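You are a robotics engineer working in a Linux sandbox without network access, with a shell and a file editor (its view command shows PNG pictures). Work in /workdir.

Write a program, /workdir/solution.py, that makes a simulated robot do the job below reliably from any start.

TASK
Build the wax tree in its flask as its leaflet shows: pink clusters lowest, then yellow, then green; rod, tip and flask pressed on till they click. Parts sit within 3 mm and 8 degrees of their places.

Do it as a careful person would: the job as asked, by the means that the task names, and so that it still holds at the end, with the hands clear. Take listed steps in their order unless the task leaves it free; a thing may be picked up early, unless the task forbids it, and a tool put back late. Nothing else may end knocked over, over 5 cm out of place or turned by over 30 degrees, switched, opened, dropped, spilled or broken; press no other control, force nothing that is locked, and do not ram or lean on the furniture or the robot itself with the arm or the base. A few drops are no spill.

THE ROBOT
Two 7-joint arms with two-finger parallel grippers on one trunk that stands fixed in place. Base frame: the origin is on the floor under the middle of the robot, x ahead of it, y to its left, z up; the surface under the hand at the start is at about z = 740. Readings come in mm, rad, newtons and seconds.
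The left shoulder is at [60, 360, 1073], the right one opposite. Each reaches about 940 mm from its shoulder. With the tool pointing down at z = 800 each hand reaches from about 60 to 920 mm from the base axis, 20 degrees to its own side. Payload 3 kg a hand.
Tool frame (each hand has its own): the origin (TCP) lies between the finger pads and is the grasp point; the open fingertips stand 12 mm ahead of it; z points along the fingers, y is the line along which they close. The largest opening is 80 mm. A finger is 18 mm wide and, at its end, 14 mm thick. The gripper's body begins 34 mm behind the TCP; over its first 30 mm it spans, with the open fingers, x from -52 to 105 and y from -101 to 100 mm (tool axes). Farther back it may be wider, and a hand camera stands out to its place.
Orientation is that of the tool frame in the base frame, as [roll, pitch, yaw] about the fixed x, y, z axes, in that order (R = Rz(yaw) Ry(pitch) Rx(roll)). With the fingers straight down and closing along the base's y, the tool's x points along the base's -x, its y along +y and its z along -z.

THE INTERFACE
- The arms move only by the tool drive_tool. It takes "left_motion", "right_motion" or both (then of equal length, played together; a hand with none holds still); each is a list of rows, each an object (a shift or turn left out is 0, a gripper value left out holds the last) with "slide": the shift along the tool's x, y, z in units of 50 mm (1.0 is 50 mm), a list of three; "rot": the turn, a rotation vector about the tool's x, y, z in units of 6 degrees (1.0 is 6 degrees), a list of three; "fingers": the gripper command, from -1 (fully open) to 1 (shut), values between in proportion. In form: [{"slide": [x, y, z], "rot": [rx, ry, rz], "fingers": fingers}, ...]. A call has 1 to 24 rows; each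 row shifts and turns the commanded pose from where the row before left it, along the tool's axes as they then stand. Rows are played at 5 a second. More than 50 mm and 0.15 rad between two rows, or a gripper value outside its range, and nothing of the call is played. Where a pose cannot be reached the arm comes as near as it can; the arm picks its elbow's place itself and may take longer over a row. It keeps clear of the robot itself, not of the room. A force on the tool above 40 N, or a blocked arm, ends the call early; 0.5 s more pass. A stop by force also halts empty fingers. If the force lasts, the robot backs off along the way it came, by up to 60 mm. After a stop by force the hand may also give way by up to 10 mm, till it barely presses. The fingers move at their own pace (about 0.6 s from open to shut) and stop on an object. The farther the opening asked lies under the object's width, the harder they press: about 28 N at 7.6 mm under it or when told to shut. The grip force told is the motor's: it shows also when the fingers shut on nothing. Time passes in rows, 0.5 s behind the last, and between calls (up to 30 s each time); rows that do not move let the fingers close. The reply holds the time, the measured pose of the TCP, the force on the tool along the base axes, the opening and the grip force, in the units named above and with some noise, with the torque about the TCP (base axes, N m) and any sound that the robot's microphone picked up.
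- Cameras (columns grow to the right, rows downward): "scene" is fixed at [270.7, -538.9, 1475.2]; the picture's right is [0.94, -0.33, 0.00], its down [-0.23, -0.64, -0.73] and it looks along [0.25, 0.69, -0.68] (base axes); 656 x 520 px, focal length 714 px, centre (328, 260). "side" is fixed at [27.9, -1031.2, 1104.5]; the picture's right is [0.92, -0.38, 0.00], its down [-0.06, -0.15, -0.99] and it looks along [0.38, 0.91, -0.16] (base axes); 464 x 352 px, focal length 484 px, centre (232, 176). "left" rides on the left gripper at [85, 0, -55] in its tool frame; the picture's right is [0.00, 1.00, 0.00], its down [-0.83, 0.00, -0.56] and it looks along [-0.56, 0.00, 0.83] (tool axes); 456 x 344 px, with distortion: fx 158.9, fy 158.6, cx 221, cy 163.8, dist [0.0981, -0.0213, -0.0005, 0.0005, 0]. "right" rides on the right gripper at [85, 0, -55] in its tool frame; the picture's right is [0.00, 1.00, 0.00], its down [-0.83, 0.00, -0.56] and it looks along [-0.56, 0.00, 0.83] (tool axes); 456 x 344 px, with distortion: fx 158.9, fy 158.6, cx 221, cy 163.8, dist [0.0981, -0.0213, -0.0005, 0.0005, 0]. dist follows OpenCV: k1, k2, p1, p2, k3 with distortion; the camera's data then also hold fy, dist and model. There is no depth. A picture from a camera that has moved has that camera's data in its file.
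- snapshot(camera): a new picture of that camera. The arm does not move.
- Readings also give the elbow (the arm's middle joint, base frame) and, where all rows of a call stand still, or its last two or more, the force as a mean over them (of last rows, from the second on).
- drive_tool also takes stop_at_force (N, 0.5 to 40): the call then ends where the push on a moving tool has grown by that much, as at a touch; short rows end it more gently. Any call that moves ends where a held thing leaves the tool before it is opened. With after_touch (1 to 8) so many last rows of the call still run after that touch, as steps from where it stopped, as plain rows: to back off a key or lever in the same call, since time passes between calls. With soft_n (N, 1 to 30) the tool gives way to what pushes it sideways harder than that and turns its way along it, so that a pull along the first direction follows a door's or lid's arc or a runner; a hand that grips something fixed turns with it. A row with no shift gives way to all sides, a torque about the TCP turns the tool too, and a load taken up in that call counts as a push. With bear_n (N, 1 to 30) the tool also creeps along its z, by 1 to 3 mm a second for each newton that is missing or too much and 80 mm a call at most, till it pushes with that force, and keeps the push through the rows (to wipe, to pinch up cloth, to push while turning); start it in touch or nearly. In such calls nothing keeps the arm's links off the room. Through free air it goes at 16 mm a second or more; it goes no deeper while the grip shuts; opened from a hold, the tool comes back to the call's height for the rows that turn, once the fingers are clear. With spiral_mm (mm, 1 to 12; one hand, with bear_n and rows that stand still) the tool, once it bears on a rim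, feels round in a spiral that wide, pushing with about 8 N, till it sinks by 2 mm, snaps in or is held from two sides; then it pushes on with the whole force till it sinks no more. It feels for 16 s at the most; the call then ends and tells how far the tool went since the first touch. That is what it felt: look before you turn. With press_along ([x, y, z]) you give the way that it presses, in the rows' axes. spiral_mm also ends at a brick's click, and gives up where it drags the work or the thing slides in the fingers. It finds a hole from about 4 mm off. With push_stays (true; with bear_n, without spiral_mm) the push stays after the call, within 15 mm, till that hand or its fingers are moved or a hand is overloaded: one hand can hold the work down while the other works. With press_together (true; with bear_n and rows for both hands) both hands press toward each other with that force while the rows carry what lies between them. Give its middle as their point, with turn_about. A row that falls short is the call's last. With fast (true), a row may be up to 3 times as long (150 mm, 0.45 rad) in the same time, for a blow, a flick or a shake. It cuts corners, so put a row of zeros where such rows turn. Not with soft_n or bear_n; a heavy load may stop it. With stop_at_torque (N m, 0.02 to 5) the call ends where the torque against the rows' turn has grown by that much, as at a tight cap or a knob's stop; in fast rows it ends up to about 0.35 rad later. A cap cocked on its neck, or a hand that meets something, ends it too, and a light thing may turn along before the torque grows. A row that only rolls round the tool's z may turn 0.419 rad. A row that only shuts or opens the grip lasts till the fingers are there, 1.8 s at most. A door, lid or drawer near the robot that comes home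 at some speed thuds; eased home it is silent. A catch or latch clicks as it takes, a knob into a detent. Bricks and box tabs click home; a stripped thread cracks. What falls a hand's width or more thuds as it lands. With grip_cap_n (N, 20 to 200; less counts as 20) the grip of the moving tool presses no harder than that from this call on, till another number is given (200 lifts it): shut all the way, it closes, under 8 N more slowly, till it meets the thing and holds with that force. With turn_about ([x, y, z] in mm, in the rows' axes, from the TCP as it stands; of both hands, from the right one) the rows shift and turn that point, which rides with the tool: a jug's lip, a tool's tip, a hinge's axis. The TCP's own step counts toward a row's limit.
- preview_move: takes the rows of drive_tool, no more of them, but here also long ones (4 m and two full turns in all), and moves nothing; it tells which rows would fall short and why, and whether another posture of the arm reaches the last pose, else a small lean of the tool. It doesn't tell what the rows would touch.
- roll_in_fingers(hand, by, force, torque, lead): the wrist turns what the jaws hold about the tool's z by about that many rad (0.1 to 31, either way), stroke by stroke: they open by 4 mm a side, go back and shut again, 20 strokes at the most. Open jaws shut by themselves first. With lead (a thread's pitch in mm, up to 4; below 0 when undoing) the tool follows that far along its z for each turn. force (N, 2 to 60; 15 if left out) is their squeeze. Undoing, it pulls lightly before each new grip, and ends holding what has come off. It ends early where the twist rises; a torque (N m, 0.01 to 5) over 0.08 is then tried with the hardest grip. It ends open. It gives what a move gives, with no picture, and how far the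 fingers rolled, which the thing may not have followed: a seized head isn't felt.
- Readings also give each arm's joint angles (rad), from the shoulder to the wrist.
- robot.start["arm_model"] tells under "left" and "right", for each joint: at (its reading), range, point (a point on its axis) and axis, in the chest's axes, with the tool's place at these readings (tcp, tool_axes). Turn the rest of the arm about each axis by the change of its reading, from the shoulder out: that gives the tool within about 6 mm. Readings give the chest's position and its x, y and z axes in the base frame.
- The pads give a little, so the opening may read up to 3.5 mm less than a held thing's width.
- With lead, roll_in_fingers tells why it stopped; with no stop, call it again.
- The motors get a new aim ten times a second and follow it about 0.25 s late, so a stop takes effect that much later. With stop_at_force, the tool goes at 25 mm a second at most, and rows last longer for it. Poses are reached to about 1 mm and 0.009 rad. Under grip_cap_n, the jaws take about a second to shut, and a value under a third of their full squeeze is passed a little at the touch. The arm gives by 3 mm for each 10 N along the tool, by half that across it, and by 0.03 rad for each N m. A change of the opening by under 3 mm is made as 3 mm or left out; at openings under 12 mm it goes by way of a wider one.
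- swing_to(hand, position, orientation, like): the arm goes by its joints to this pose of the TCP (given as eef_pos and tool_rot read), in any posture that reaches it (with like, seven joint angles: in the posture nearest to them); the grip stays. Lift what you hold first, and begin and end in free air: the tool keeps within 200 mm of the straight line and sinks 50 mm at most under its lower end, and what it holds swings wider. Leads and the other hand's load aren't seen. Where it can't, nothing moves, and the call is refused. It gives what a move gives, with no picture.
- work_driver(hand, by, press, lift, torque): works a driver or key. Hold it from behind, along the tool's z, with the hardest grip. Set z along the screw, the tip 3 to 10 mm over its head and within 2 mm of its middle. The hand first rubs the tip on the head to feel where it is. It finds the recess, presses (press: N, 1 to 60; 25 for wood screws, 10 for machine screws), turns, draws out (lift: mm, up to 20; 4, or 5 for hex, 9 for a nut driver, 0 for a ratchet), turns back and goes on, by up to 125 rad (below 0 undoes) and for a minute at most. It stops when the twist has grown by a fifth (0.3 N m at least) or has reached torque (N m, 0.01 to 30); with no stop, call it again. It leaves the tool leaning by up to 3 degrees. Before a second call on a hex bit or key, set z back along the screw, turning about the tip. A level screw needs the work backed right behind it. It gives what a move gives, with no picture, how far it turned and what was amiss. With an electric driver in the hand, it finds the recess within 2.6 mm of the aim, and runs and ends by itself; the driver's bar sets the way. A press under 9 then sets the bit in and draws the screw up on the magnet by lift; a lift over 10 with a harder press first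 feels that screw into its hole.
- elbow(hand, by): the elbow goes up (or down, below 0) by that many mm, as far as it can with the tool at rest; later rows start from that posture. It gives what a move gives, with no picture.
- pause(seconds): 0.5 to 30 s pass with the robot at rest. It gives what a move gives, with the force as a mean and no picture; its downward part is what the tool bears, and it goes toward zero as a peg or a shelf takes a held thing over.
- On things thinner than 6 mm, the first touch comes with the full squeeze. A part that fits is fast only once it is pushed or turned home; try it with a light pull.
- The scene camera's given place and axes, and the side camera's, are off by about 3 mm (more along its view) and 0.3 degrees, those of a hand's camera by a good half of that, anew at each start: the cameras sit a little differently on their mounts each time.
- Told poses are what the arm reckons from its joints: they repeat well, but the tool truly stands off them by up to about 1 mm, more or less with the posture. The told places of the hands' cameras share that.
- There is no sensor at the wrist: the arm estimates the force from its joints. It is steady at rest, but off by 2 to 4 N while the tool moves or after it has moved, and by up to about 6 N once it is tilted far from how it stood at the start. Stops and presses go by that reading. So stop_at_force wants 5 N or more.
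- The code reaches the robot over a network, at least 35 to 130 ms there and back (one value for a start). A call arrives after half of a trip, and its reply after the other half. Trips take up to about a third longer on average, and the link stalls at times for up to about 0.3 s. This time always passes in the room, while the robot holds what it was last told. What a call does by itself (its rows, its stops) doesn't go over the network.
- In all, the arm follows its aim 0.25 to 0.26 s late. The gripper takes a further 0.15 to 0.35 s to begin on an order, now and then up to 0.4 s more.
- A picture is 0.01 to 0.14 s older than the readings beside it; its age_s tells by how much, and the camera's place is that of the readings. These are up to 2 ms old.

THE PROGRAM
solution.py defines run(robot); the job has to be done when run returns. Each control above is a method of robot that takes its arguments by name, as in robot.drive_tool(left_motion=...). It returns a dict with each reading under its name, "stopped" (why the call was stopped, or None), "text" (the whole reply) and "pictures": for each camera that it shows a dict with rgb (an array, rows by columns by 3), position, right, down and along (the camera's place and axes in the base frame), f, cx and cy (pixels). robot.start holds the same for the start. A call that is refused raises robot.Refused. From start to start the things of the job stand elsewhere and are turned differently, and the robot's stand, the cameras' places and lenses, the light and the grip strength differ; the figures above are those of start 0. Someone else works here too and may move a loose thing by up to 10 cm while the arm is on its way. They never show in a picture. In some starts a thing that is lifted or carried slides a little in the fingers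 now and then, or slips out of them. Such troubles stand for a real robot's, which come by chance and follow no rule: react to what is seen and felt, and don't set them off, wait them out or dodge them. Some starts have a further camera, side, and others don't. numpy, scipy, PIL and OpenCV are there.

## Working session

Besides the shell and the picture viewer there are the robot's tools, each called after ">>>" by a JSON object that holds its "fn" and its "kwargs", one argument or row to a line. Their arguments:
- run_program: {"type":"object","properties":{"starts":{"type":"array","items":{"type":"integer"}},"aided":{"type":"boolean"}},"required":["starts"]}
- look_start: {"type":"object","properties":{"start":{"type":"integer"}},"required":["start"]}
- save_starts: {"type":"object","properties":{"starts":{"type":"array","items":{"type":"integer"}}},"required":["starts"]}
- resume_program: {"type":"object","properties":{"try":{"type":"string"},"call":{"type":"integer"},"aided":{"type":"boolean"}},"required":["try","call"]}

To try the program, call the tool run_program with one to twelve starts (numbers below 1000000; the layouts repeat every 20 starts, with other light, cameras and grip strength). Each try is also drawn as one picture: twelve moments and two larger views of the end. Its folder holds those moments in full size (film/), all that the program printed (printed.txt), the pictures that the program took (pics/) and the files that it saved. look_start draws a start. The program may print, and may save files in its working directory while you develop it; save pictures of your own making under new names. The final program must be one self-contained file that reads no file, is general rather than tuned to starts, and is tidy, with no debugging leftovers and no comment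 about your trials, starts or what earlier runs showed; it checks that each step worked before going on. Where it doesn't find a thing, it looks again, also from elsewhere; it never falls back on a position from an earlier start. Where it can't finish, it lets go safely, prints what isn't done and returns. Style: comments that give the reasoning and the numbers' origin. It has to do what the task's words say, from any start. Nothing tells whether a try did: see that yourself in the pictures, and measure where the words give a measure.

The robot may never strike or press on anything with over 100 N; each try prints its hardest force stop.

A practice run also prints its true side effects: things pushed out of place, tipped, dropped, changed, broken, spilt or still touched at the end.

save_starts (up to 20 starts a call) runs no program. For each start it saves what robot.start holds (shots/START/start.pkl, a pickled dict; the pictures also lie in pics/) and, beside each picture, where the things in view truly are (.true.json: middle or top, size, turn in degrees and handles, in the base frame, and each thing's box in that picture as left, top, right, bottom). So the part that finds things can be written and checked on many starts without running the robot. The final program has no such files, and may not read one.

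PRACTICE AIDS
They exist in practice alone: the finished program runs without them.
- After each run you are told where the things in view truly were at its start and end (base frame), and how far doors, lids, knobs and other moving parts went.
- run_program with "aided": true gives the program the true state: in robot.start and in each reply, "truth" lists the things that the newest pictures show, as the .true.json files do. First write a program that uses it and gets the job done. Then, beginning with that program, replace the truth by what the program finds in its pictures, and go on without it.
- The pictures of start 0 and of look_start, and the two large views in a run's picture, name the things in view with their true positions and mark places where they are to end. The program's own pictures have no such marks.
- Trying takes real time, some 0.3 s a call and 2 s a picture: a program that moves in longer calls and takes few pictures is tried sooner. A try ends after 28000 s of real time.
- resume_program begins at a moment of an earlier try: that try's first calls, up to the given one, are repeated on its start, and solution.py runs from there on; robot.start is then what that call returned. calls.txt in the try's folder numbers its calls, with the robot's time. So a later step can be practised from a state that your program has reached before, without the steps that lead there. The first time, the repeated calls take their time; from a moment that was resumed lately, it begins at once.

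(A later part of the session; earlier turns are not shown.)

>>> {"fn": "run_program", "kwargs": {
  "starts": [1020,1021,1022,1023,1024,1025,1026,1027,1028,1029],
  "aided": false
}}

```text
start 1020: the program ran to its end; ended at 1197 s after 780 calls; force stops 0; side effects: none; picture: runs/072_start1020/film.png
truly, at the start (base frame, mm): sprue base middle [491.0, 105.0, 748.0], turned 65.0 degrees; bead cluster middle [367.0, 120.0, 746.0], turned 156.0 degrees; bead cluster middle [442.0, 384.0, 746.0], turned 33.0 degrees; disc cluster middle [552.0, 324.0, 746.0], turned -86.0 degrees; disc cluster middle [410.0, 202.0, 746.0], turned -12.0 degrees; earring cluster middle [400.0, 50.0, 746.0], turned 108.0 degrees; earring cluster middle [329.0, 207.0, 746.0], turned -122.0 degrees; earring cluster middle [657.0, 357.0, 746.0], turned 104.0 degrees; earring cluster middle [301.0, 50.0, 746.0], turned 142.0 degrees; flask sleeve middle [638.0, 202.0, 757.0], turned -121.0 degrees; sprue rod middle [555.0, 20.0, 805.0], turned -90.0 degrees; wax tip middle [594.0, 118.0, 747.0], turned -49.0 degrees; casting flask middle [534.0, -126.0, 770.0], turned 91.0 degrees; hatch panel middle [540.0, -263.0, 786.0], turned 180.0 degrees; barrel panel middle [540.0, -305.0, 786.0], turned 0.0 degrees; end plate middle [408.0, -280.0, 753.0], turned -90.0 degrees
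truly, at the end (base frame, mm): sprue base middle [330.0, -109.0, 748.0], turned 66.0 degrees; bead cluster middle [330.0, -110.0, 776.0], turned -61.0 degrees; bead cluster middle [329.0, -110.0, 766.0], turned 30.0 degrees; disc cluster middle [329.0, -109.0, 787.0], turned 30.0 degrees; disc cluster middle [330.0, -109.0, 798.0], turned -60.0 degrees; earring cluster middle [330.0, -110.0, 832.0], turned -150.0 degrees; earring cluster middle [330.0, -109.0, 843.0], turned 120.0 degrees; earring cluster middle [329.0, -109.0, 810.0], turned 30.0 degrees; earring cluster middle [329.0, -109.0, 821.0], turned -62.0 degrees; flask sleeve middle [329.0, -109.0, 877.0], turned -122.0 degrees; sprue rod middle [330.0, -109.0, 802.0], turned -90.0 degrees; wax tip middle [330.0, -109.0, 857.0], turned -49.0 degrees; casting flask middle [330.0, -109.0, 809.0], turned 90.0 degrees; end plate middle [408.0, -280.0, 753.0], turned -90.0 degrees; hatch panel middle [540.0, -263.0, 786.0], turned 180.0 degrees; barrel panel middle [540.0, -305.0, 786.0], turned 0.0 degrees
Step 9 (green): the green is not where it should be.
The tree stands in its flask.

start 1021: the program ran to its end; ended at 1135 s after 723 calls; force stops 0; side effects: none; picture: runs/072_start1021/film.png
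truly, at the start (base frame, mm): sprue base middle [734.0, 231.0, 748.0], turned 81.0 degrees; bead cluster middle [745.0, 124.0, 746.0], turned -64.0 degrees; bead cluster middle [650.0, 152.0, 746.0], turned 2.0 degrees; disc cluster middle [592.0, 388.0, 746.0], turned 114.0 degrees; disc cluster middle [851.0, 326.0, 746.0], turned -56.0 degrees; earring cluster middle [566.0, 128.0, 746.0], turned 56.0 degrees; earring cluster middle [559.0, 239.0, 746.0], turned 94.0 degrees; earring cluster middle [622.0, 307.0, 746.0], turned 101.0 degrees; earring cluster middle [583.0, 7.0, 746.0], turned 119.0 degrees; flask sleeve middle [626.0, -125.0, 757.0], turned 75.0 degrees; sprue rod middle [755.0, 20.0, 805.0], turned -90.0 degrees; wax tip middle [630.0, 94.0, 747.0], turned 17.0 degrees; casting flask middle [795.0, -117.0, 770.0], turned -92.0 degrees; end plate middle [608.0, -280.0, 753.0], turned -90.0 degrees; hatch panel middle [740.0, -263.0, 786.0], turned 180.0 degrees; barrel panel middle [740.0, -305.0, 786.0], turned 0.0 degrees
truly, at the end (base frame, mm): sprue base middle [673.0, 231.0, 748.0], turned 111.0 degrees; bead cluster middle [673.0, 231.0, 776.0], turned 90.0 degrees; bead cluster middle [672.0, 231.0, 766.0], turned 0.0 degrees; disc cluster middle [673.0, 232.0, 787.0], turned 179.0 degrees; disc cluster middle [673.0, 232.0, 798.0], turned -91.0 degrees; earring cluster middle [673.0, 232.0, 821.0], turned -91.0 degrees; earring cluster middle [673.0, 231.0, 810.0], turned 180.0 degrees; earring cluster middle [673.0, 231.0, 843.0], turned 88.0 degrees; earring cluster middle [673.0, 231.0, 832.0], turned -179.0 degrees; flask sleeve middle [673.0, 231.0, 877.0], turned 74.0 degrees; sprue rod middle [673.0, 231.0, 802.0], turned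 -90.0 degrees; wax tip middle [673.0, 231.0, 857.0], turned 16.0 degrees; casting flask middle [673.0, 231.0, 809.0], turned 29.0 degrees; wax tree leaflet middle [1012.0, 148.0, 873.0], turned -90.0 degrees; bearing bush middle [508.0, -425.0, 748.0], turned -90.0 degrees
The tree stands in its flask.

start 1022: the program ran to its end; ended at 1625 s after 1071 calls; force stops 0; side effects: none; picture: runs/072_start1022/film.png
truly, at the start (base frame, mm): sprue base middle [408.0, -88.0, 748.0], turned -1.0 degrees; bead cluster middle [518.0, 177.0, 746.0], turned 97.0 degrees; bead cluster middle [523.0, 456.0, 746.0], turned 37.0 degrees; disc cluster middle [609.0, 358.0, 746.0], turned -169.0 degrees; disc cluster middle [343.0, 26.0, 746.0], turned 82.0 degrees; earring cluster middle [542.0, 265.0, 746.0], turned 105.0 degrees; earring cluster middle [442.0, 269.0, 746.0], turned -10.0 degrees; earring cluster middle [524.0, 393.0, 746.0], turned -174.0 degrees; earring cluster middle [411.0, 208.0, 746.0], turned -102.0 degrees; flask sleeve middle [507.0, 78.0, 757.0], turned 31.0 degrees; sprue rod middle [605.0, 70.0, 805.0], turned -90.0 degrees; wax tip middle [442.0, 342.0, 747.0], turned -50.0 degrees; casting flask middle [621.0, -110.0, 770.0], turned -129.0 degrees; hatch panel middle [590.0, -213.0, 786.0], turned 180.0 degrees; barrel panel middle [590.0, -255.0, 786.0], turned 0.0 degrees; barrel panel middle [590.0, -293.0, 786.0], turned 0.0 degrees
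truly, at the end (base frame, mm): sprue base middle [451.0, -31.0, 748.0], turned 16.0 degrees; bead cluster middle [451.0, -30.0, 777.0], turned -121.0 degrees; bead cluster middle [451.0, -30.0, 766.0], turned -30.0 degrees; disc cluster middle [451.0, -31.0, 788.0], turned 150.0 degrees; disc cluster middle [451.0, -30.0, 799.0], turned 60.0 degrees; earring cluster middle [451.0, -30.0, 821.0], turned -120.0 degrees; earring cluster middle [451.0, -31.0, 832.0], turned -30.0 degrees; earring cluster middle [450.0, -30.0, 810.0], turned 150.0 degrees; earring cluster middle [450.0, -30.0, 855.0], turned 60.0 degrees; flask sleeve middle [507.0, 78.0, 757.0], turned 31.0 degrees; sprue rod middle [451.0, -31.0, 802.0], turned -90.0 degrees; wax tip middle [442.0, 342.0, 747.0], turned -50.0 degrees; casting flask middle [621.0, -110.0, 770.0], turned -129.0 degrees; end plate middle [458.0, -230.0, 753.0], turned -90.0 degrees; hatch panel middle [590.0, -213.0, 786.0], turned 180.0 degrees; barrel panel middle [590.0, -255.0, 786.0], turned 0.0 degrees
Step 1 (base): the base is not where it should be.
Step 10 (green): the rod is not where it should be.
Step 10 (green): the rod is not where it should be.
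Step 10 (green): the rod is not where it should be.
Step 10 (green): the rod is not where it should be.
Step 10 (green): the rod is not where it should be.
Step 10 (green): the rod is not where it should be.
Step 10 (green): the rod is not where it should be.
Step 10 (green): the rod is not where it should be.
Step 10 (green): the rod is not where it should be.
Step 10 (green): the rod is not where it should be.
Step 10 (green): the rod is not where it should be.
Step 10 (green): the rod is not where it should be.
Step 10 (green): the rod is not where it should be.
Step 10 (green): the rod is not where it should be.
Step 10 (green): the rod is not where it should be.
Not done: green, tip, flask, sleeve; the green could not be put in its place.

start 1023: the program ran to its end; ended at 1177 s after 781 calls; force stops 0; side effects: none; picture: runs/072_start1023/film.png
truly, at the start (base frame, mm): sprue base middle [386.0, 56.0, 748.0], turned 145.0 degrees; bead cluster middle [423.0, 467.0, 746.0], turned -52.0 degrees; bead cluster middle [369.0, 274.0, 746.0], turned 162.0 degrees; disc cluster middle [445.0, 153.0, 746.0], turned 41.0 degrees; disc cluster middle [605.0, 54.0, 746.0], turned -107.0 degrees; earring cluster middle [593.0, 366.0, 746.0], turned 178.0 degrees; earring cluster middle [538.0, 210.0, 746.0], turned 20.0 degrees; earring cluster middle [601.0, 442.0, 746.0], turned -137.0 degrees; earring cluster middle [660.0, 300.0, 746.0], turned 134.0 degrees; flask sleeve middle [497.0, 23.0, 757.0], turned -8.0 degrees; sprue rod middle [605.0, 120.0, 805.0], turned -90.0 degrees; wax tip middle [546.0, 137.0, 747.0], turned -83.0 degrees; casting flask middle [659.0, -57.0, 770.0], turned 26.0 degrees; hatch panel middle [590.0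, -163.0, 786.0], turned 180.0 degrees; barrel panel middle [590.0, -205.0, 786.0], turned 0.0 degrees; barrel panel middle [590.0, -243.0, 786.0], turned 0.0 degrees
truly, at the end (base frame, mm): sprue base middle [371.0, 50.0, 748.0], turned 144.0 degrees; bead cluster middle [371.0, 50.0, 766.0], turned 5.0 degrees; bead cluster middle [371.0, 50.0, 776.0], turned -85.0 degrees; disc cluster middle [371.0, 50.0, 787.0], turned 5.0 degrees; disc cluster middle [371.0, 50.0, 798.0], turned -85.0 degrees; earring cluster middle [371.0, 50.0, 810.0], turned 5.0 degrees; earring cluster middle [371.0, 50.0, 821.0], turned 96.0 degrees; earring cluster middle [371.0, 50.0, 832.0], turned -176.0 degrees; earring cluster middle [371.0, 50.0, 843.0], turned 94.0 degrees; flask sleeve middle [371.0, 50.0, 877.0], turned -8.0 degrees; sprue rod middle [371.0, 50.0, 802.0], turned -90.0 degrees; wax tip middle [371.0, 50.0, 857.0], turned -173.0 degrees; casting flask middle [371.0, 50.0, 809.0], turned 45.0 degrees; end plate middle [458.0, -180.0, 753.0], turned -90.0 degrees; hatch panel middle [590.0, -163.0, 786.0], turned 180.0 degrees; barrel panel middle [590.0, -205.0, 786.0], turned 0.0 degrees
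Step 1 (base): stopped in row 6 (left hand): the held thing left the tool; the commanded pose is now the measured one.
The tree stands in its flask.

start 1024: the program ran to its end; ended at 1191 s after 764 calls; force stops 0; side effects: none; picture: runs/072_start1024/film.png
truly, at the start (base frame, mm): sprue base middle [723.0, 251.0, 748.0], turned -166.0 degrees; bead cluster middle [566.0, 416.0, 746.0], turned 173.0 degrees; bead cluster middle [646.0, 162.0, 746.0], turned -151.0 degrees; disc cluster middle [598.0, 86.0, 746.0], turned -42.0 degrees; disc cluster middle [385.0, 266.0, 746.0], turned -99.0 degrees; earring cluster middle [648.0, 345.0, 746.0], turned 40.0 degrees; earring cluster middle [562.0, 232.0, 746.0], turned 144.0 degrees; earring cluster middle [522.0, -2.0, 746.0], turned -1.0 degrees; earring cluster middle [413.0, 116.0, 746.0], turned -90.0 degrees; flask sleeve middle [439.0, -84.0, 757.0], turned -154.0 degrees; sprue rod middle [655.0, 20.0, 805.0], turned -90.0 degrees; wax tip middle [517.0, 163.0, 747.0], turned -144.0 degrees; casting flask middle [643.0, -125.0, 770.0], turned 148.0 degrees; end plate middle [508.0, -280.0, 753.0], turned -90.0 degrees; hatch panel middle [640.0, -263.0, 786.0], turned 180.0 degrees; barrel panel middle [640.0, -305.0, 786.0], turned 0.0 degrees
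truly, at the end (base frame, mm): sprue base middle [491.0, 331.0, 748.0], turned -166.0 degrees; bead cluster middle [492.0, 331.0, 766.0], turned -174.0 degrees; bead cluster middle [492.0, 331.0, 776.0], turned -84.0 degrees; disc cluster middle [492.0, 331.0, 787.0], turned 4.0 degrees; disc cluster middle [492.0, 331.0, 798.0], turned 95.0 degrees; earring cluster middle [492.0, 331.0, 832.0], turned -174.0 degrees; earring cluster middle [492.0, 331.0, 843.0], turned -84.0 degrees; earring cluster middle [492.0, 331.0, 821.0], turned 95.0 degrees; flask sleeve middle [492.0, 331.0, 877.0], turned -154.0 degrees; sprue rod middle [491.0, 331.0, 802.0], turned -89.0 degrees; wax tip middle [491.0, 331.0, 857.0], turned -144.0 degrees; casting flask middle [491.0, 331.0, 809.0], turned 72.0 degrees; bearing bush middle [408.0, -425.0, 748.0], turned -90.0 degrees; contact ring middle [465.0, -454.0, 746.0], turned -90.0 degrees; shaft spacer middle [475.0, -398.0, 751.0], turned -90.0 degrees
The tree stands in its flask.

start 1025: the program ran to its end; ended at 1135 s after 707 calls; force stops 0; side effects: none; picture: runs/072_start1025/film.png
truly, at the start (base frame, mm): sprue base middle [491.0, 181.0, 748.0], turned 155.0 degrees; bead cluster middle [451.0, 297.0, 746.0], turned -86.0 degrees; bead cluster middle [502.0, 516.0, 746.0], turned -168.0 degrees; disc cluster middle [642.0, 328.0, 746.0], turned -126.0 degrees; disc cluster middle [578.0, 24.0, 746.0], turned 143.0 degrees; earring cluster middle [593.0, 258.0, 746.0], turned 18.0 degrees; earring cluster middle [666.0, 175.0, 746.0], turned 47.0 degrees; earring cluster middle [394.0, 157.0, 746.0], turned -30.0 degrees; earring cluster middle [556.0, 325.0, 746.0], turned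 -177.0 degrees; flask sleeve middle [344.0, 307.0, 757.0], turned 153.0 degrees; sprue rod middle [605.0, 120.0, 805.0], turned -90.0 degrees; wax tip middle [573.0, 176.0, 747.0], turned -119.0 degrees; casting flask middle [415.0, -13.0, 770.0], turned 76.0 degrees; end plate middle [458.0, -180.0, 753.0], turned -90.0 degrees; hatch panel middle [590.0, -163.0, 786.0], turned 180.0 degrees; barrel panel middle [590.0, -205.0, 786.0], turned 0.0 degrees
truly, at the end (base frame, mm): sprue base middle [492.0, 181.0, 748.0], turned 155.0 degrees; bead cluster middle [491.0, 180.0, 776.0], turned 75.0 degrees; bead cluster middle [491.0, 180.0, 766.0], turned 165.0 degrees; disc cluster middle [492.0, 180.0, 787.0], turned -15.0 degrees; disc cluster middle [492.0, 181.0, 798.0], turned -106.0 degrees; earring cluster middle [492.0, 181.0, 832.0], turned 164.0 degrees; earring cluster middle [492.0, 181.0, 843.0], turned 75.0 degrees; earring cluster middle [492.0, 181.0, 821.0], turned 74.0 degrees; earring cluster middle [492.0, 181.0, 810.0], turned 164.0 degrees; flask sleeve middle [492.0, 181.0, 877.0], turned 152.0 degrees; sprue rod middle [492.0, 181.0, 802.0], turned -90.0 degrees; wax tip middle [492.0, 181.0, 857.0], turned -119.0 degrees; casting flask middle [492.0, 181.0, 809.0], turned 120.0 degrees; wax tree leaflet middle [853.0, 159.0, 873.0], turned -91.0 degrees; hatch panel middle [590.0, -163.0, 786.0], turned 180.0 degrees; bearing bush middle [358.0, -325.0, 748.0], turned -90.0 degrees
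The tree stands in its flask.

start 1026: the program ran to its end; ended at 1379 s after 914 calls; force stops 0; side effects: wax tier5 broken; picture: runs/072_start1026/film.png
truly, at the start (base frame, mm): sprue base middle [514.0, -51.0, 748.0], turned -122.0 degrees; bead cluster middle [799.0, 232.0, 746.0], turned -118.0 degrees; bead cluster middle [503.0, 46.0, 746.0], turned -137.0 degrees; disc cluster middle [492.0, 261.0, 746.0], turned 123.0 degrees; disc cluster middle [642.0, 26.0, 746.0], turned -57.0 degrees; earring cluster middle [828.0, 171.0, 746.0], turned -175.0 degrees; earring cluster middle [610.0, 153.0, 746.0], turned -51.0 degrees; earring cluster middle [721.0, 381.0, 746.0], turned 164.0 degrees; earring cluster middle [597.0, 305.0, 746.0], turned 21.0 degrees; flask sleeve middle [648.0, -65.0, 757.0], turned -34.0 degrees; sprue rod middle [755.0, 20.0, 805.0], turned -90.0 degrees; wax tip middle [743.0, 201.0, 747.0], turned -24.0 degrees; casting flask middle [790.0, -120.0, 770.0], turned 11.0 degrees; hatch panel middle [740.0, -263.0, 786.0], turned 180.0 degrees; end plate middle [608.0, -280.0, 753.0], turned -90.0 degrees; barrel panel middle [740.0, -305.0, 786.0], turned 0.0 degrees
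truly, at the end (base frame, mm): sprue base middle [514.0, -51.0, 748.0], turned -122.0 degrees; bead cluster middle [514.0, -50.0, 777.0], turned -120.0 degrees; bead cluster middle [514.0, -51.0, 766.0], turned 150.0 degrees; disc cluster middle [514.0, -51.0, 788.0], turned -30.0 degrees; disc cluster middle [514.0, -50.0, 799.0], turned 59.0 degrees; earring cluster middle [569.0, 130.0, 746.0], turned -120.0 degrees; earring cluster middle [514.0, -50.0, 832.0], turned 150.0 degrees; earring cluster middle [514.0, -51.0, 810.0], turned -31.0 degrees; earring cluster middle [514.0, -51.0, 821.0], turned 59.0 degrees; flask sleeve middle [648.0, -65.0, 757.0], turned -34.0 degrees; sprue rod middle [514.0, -51.0, 802.0], turned -90.0 degrees; wax tip middle [743.0, 201.0, 747.0], turned -24.0 degrees; casting flask middle [790.0, -120.0, 770.0], turned 11.0 degrees; wax tree leaflet middle [984.0, 88.0, 873.0], turned -91.0 degrees; bearing bush middle [508.0, -425.0, 748.0], turned -90.0 degrees; end plate middle [608.0, -280.0, 753.0], turned -90.0 degrees
Step 10 (green): the jaws missed the green.
Step 10 (green): the jaws missed the green.
Step 10 (green): the jaws missed the green.
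Step 10 (green): the jaws missed the green.
Step 10 (green): the jaws missed the green.
Step 10 (green): the jaws missed the green.
Step 10 (green): the left hand cannot get over its aim.
Step 10 (green): the green is not where it should be.
Not done: green, tip, flask, sleeve; the green could not be put in its place.

start 1027: the program ran to its end; ended at 971 s after 629 calls; force stops 0; side effects: none; picture: runs/072_start1027/film.png
truly, at the start (base frame, mm): sprue base middle [435.0, 115.0, 748.0], turned -3.0 degrees; bead cluster middle [583.0, -112.0, 746.0], turned 25.0 degrees; bead cluster middle [445.0, 214.0, 746.0], turned -102.0 degrees; disc cluster middle [699.0, 73.0, 746.0], turned -14.0 degrees; disc cluster middle [445.0, -133.0, 746.0], turned 164.0 degrees; earring cluster middle [487.0, 313.0, 746.0], turned -110.0 degrees; earring cluster middle [604.0, 186.0, 746.0], turned -62.0 degrees; earring cluster middle [696.0, 194.0, 746.0], turned -171.0 degrees; earring cluster middle [506.0, 199.0, 746.0], turned -96.0 degrees; flask sleeve middle [403.0, 4.0, 757.0], turned 17.0 degrees; sprue rod middle [655.0, 20.0, 805.0], turned -90.0 degrees; wax tip middle [631.0, 68.0, 747.0], turned -11.0 degrees; casting flask middle [536.0, 68.0, 770.0], turned 81.0 degrees; hatch panel middle [640.0, -263.0, 786.0], turned 180.0 degrees; barrel panel middle [640.0, -305.0, 786.0], turned 0.0 degrees; end plate middle [508.0, -280.0, 753.0], turned -90.0 degrees
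truly, at the end (base frame, mm): sprue base middle [391.0, 147.0, 748.0], turned -4.0 degrees; bead cluster middle [391.0, 147.0, 766.0], turned -45.0 degrees; bead cluster middle [391.0, 147.0, 776.0], turned 46.0 degrees; disc cluster middle [391.0, 147.0, 798.0], turned 46.0 degrees; disc cluster middle [391.0, 147.0, 787.0], turned -44.0 degrees; earring cluster middle [391.0, 147.0, 810.0], turned 136.0 degrees; earring cluster middle [391.0, 147.0, 832.0], turned -42.0 degrees; earring cluster middle [391.0, 147.0, 843.0], turned 46.0 degrees; flask sleeve middle [390.0, 147.0, 877.0], turned 16.0 degrees; sprue rod middle [391.0, 147.0, 802.0], turned -90.0 degrees; wax tip middle [391.0, 147.0, 858.0], turned -11.0 degrees; casting flask middle [391.0, 147.0, 809.0], turned 86.0 degrees; bearing bush middle [408.0, -425.0, 748.0], turned -90.0 degrees; contact ring middle [465.0, -454.0, 746.0], turned -90.0 degrees; shaft spacer middle [475.0, -398.0, 751.0], turned -90.0 degrees
Step 1 (base): the base is not where it should be.
The tree stands in its flask.

start 1028: the program ran to its end; ended at 1231 s after 797 calls; force stops 0; side effects: none; picture: runs/072_start1028/film.png
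truly, at the start (base frame, mm): sprue base middle [511.0, -73.0, 748.0], turned -82.0 degrees; bead cluster middle [290.0, 242.0, 746.0], turned 104.0 degrees; bead cluster middle [563.0, 143.0, 746.0], turned 57.0 degrees; disc cluster middle [457.0, 247.0, 746.0], turned -36.0 degrees; disc cluster middle [544.0, 401.0, 746.0], turned -165.0 degrees; earring cluster middle [626.0, 35.0, 746.0], turned -153.0 degrees; earring cluster middle [650.0, 132.0, 746.0], turned 9.0 degrees; earring cluster middle [382.0, 222.0, 746.0], turned -128.0 degrees; earring cluster middle [576.0, 311.0, 746.0], turned -64.0 degrees; flask sleeve middle [461.0, 165.0, 757.0], turned 3.0 degrees; sprue rod middle [555.0, 20.0, 805.0], turned -90.0 degrees; wax tip middle [583.0, -113.0, 747.0], turned 41.0 degrees; casting flask middle [336.0, -111.0, 770.0], turned -162.0 degrees; hatch panel middle [540.0, -263.0, 786.0], turned 180.0 degrees; barrel panel middle [540.0, -305.0, 786.0], turned 0.0 degrees; barrel panel middle [540.0, -343.0, 786.0], turned 0.0 degrees
truly, at the end (base frame, mm): sprue base middle [330.0, 69.0, 748.0], turned -81.0 degrees; earring cluster middle [330.0, 69.0, 843.0], turned -120.0 degrees; flask sleeve middle [330.0, 69.0, 877.0], turned 2.0 degrees; sprue rod middle [330.0, 69.0, 802.0], turned -90.0 degrees; wax tip middle [330.0, 69.0, 857.0], turned 42.0 degrees; casting flask middle [330.0, 69.0, 809.0], turned 15.0 degrees; bearing bush middle [308.0, -425.0, 748.0], turned -90.0 degrees; contact ring middle [365.0, -454.0, 746.0], turned -90.0 degrees; shaft spacer middle [375.0, -398.0, 751.0], turned -90.0 degrees; barrel cage middle [490.0, -480.0, 816.0], turned -90.0 degrees; end plate middle [408.0, -280.0, 753.0], turned -90.0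 degrees; hatch panel middle [540.0, -263.0, 786.0], turned 180.0 degrees; barrel panel middle [540.0, -617.0, 786.0], turned 0.0 degrees; barrel panel middle [540.0, -343.0, 786.0], turned 0.0 degrees; drive gear middle [410.0, -680.0, 751.0], turned -78.0 degrees; barrel panel middle [540.0, -655.0, 786.0], turned 0.0 degrees
The tree stands in its flask.

start 1029: the program ran to its end; ended at 1399 s after 902 calls; force stops 0; side effects: none; picture: runs/072_start1029/film.png
truly, at the start (base frame, mm): sprue base middle [481.0, 394.0, 748.0], turned -138.0 degrees; bead cluster middle [637.0, 84.0, 746.0], turned -88.0 degrees; bead cluster middle [640.0, 232.0, 746.0], turned -92.0 degrees; disc cluster middle [324.0, 89.0, 746.0], turned -75.0 degrees; disc cluster middle [317.0, -31.0, 746.0], turned -43.0 degrees; earring cluster middle [618.0, 304.0, 746.0], turned -165.0 degrees; earring cluster middle [433.0, 225.0, 746.0], turned 42.0 degrees; earring cluster middle [455.0, -24.0, 746.0], turned -27.0 degrees; earring cluster middle [394.0, 100.0, 746.0], turned -47.0 degrees; flask sleeve middle [548.0, 153.0, 757.0], turned -24.0 degrees; sprue rod middle [555.0, 20.0, 805.0], turned -90.0 degrees; wax tip middle [656.0, 13.0, 747.0], turned -133.0 degrees; casting flask middle [623.0, -91.0, 770.0], turned 52.0 degrees; hatch panel middle [540.0, -263.0, 786.0], turned 180.0 degrees; barrel panel middle [540.0, -305.0, 786.0], turned 0.0 degrees; wax tree leaflet middle [800.0, 147.0, 873.0], turned -89.0 degrees
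truly, at the end (base frame, mm): sprue base middle [490.0, 329.0, 748.0], turned -138.0 degrees; bead cluster middle [490.0, 330.0, 776.0], turned 2.0 degrees; bead cluster middle [490.0, 330.0, 766.0], turned -88.0 degrees; disc cluster middle [491.0, 330.0, 798.0], turned 2.0 degrees; disc cluster middle [491.0, 329.0, 787.0], turned 93.0 degrees; earring cluster middle [491.0, 329.0, 843.0], turned -176.0 degrees; earring cluster middle [491.0, 330.0, 832.0], turned 92.0 degrees; earring cluster middle [491.0, 330.0, 821.0], turned 3.0 degrees; earring cluster middle [490.0, 330.0, 810.0], turned 93.0 degrees; flask sleeve middle [491.0, 329.0, 877.0], turned -24.0 degrees; sprue rod middle [490.0, 329.0, 802.0], turned -90.0 degrees; wax tip middle [490.0, 329.0, 857.0], turned 153.0 degrees; casting flask middle [490.0, 329.0, 809.0], turned 30.0 degrees; wax tree leaflet middle [800.0, 147.0, 873.0], turned -89.0 degrees; bearing bush middle [308.0, -425.0, 748.0], turned -90.0 degrees; contact ring middle [365.0, -454.0, 746.0], turned -90.0 degrees
Step 5 (yellow): the yellow is not where it should be.
The tree stands in its flask.
```

```bash
cd /workdir && ls && wc -l src/*.py
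```

```text
__pycache__
dbg72.png
ds.py
e1.py
e10.py
e2.py
e3.py
e4.py
e5.py
e6.py
e7.py
e8.py
e9.py
ed.py
exp.sh
exp022.py
exp_head.py
fitleaf.py
free1.png
free2.png
hist.py
layouts.pkl
lib0.py
lk.py
lk2.py
lk3.py
m2.py
mk.sh
mont.py
mounts.pkl
off.py
p_tmp.py
pics
rooms.pkl
rooms2.pkl
rs.py
rs2.sh
runs
shots
slips.py
solution.py
solution_054.py
solution_066.py
solution_072.py
sr.py
src
src_037
src_040
src_043
src_046
src_052
src_054
src_066
src_072
start0
t1.py
t10.py
t11.py
t12.py
t13.py
t14.py
t15.py
t16.py
t17.py
t18.py
t19.py
t2.py
t20.py
t21.py
t22.py
t23.py
t24.py
t25.py
t26.py
t27.py
t28.py
t29.py
t3.py
t30.py
t31.py
t32.py
t33.py
t34.py
t35.py
t36.py
t37.py
t38.py
t39.py
t4.py
t40.py
t41.py
t42.py
t43.py
t44.py
t45.py
t46.py
t47.py
t5.py
t6.py
t7.py
t8.py
t9.py
tb.py
tools.py
truth_all.txt
v
x1.py
x2.py
x3.py
x4.py
   74 src/a_head.py
   82 src/b_shapes.py
  284 src/c_vision.py
  182 src/d_room.py
  186 src/e_arm.py
  191 src/f_plan.py
  415 src/g_bench.py
  300 src/h_job.py
  138 src/z_dev.py
 1852 total
```

```bash
cd /workdir && ls runs/072_start1022 runs/072_start1026 && cat runs/072_start1022/printed.txt | head -40 && cat runs/072_start1026/printed.txt | head -40
```

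```text
runs/072_start1022:
calls.txt
film
film.png
pics
printed.txt
solution.py

runs/072_start1026:
calls.txt
film
film.png
pics
printed.txt
solution.py
Step 1 (base): the base is not where it should be.
Step 10 (green): the rod is not where it should be.
Step 10 (green): the rod is not where it should be.
Step 10 (green): the rod is not where it should be.
Step 10 (green): the rod is not where it should be.
Step 10 (green): the rod is not where it should be.
Step 10 (green): the rod is not where it should be.
Step 10 (green): the rod is not where it should be.
Step 10 (green): the rod is not where it should be.
Step 10 (green): the rod is not where it should be.
Step 10 (green): the rod is not where it should be.
Step 10 (green): the rod is not where it should be.
Step 10 (green): the rod is not where it should be.
Step 10 (green): the rod is not where it should be.
Step 10 (green): the rod is not where it should be.
Step 10 (green): the rod is not where it should be.
Not done: green, tip, flask, sleeve; the green could not be put in its place.
Step 10 (green): the jaws missed the green.
Step 10 (green): the jaws missed the green.
Step 10 (green): the jaws missed the green.
Step 10 (green): the jaws missed the green.
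Step 10 (green): the jaws missed the green.
Step 10 (green): the jaws missed the green.
Step 10 (green): the left hand cannot get over its aim.
Step 10 (green): the green is not where it should be.
Not done: green, tip, flask, sleeve; the green could not be put in its place.
```

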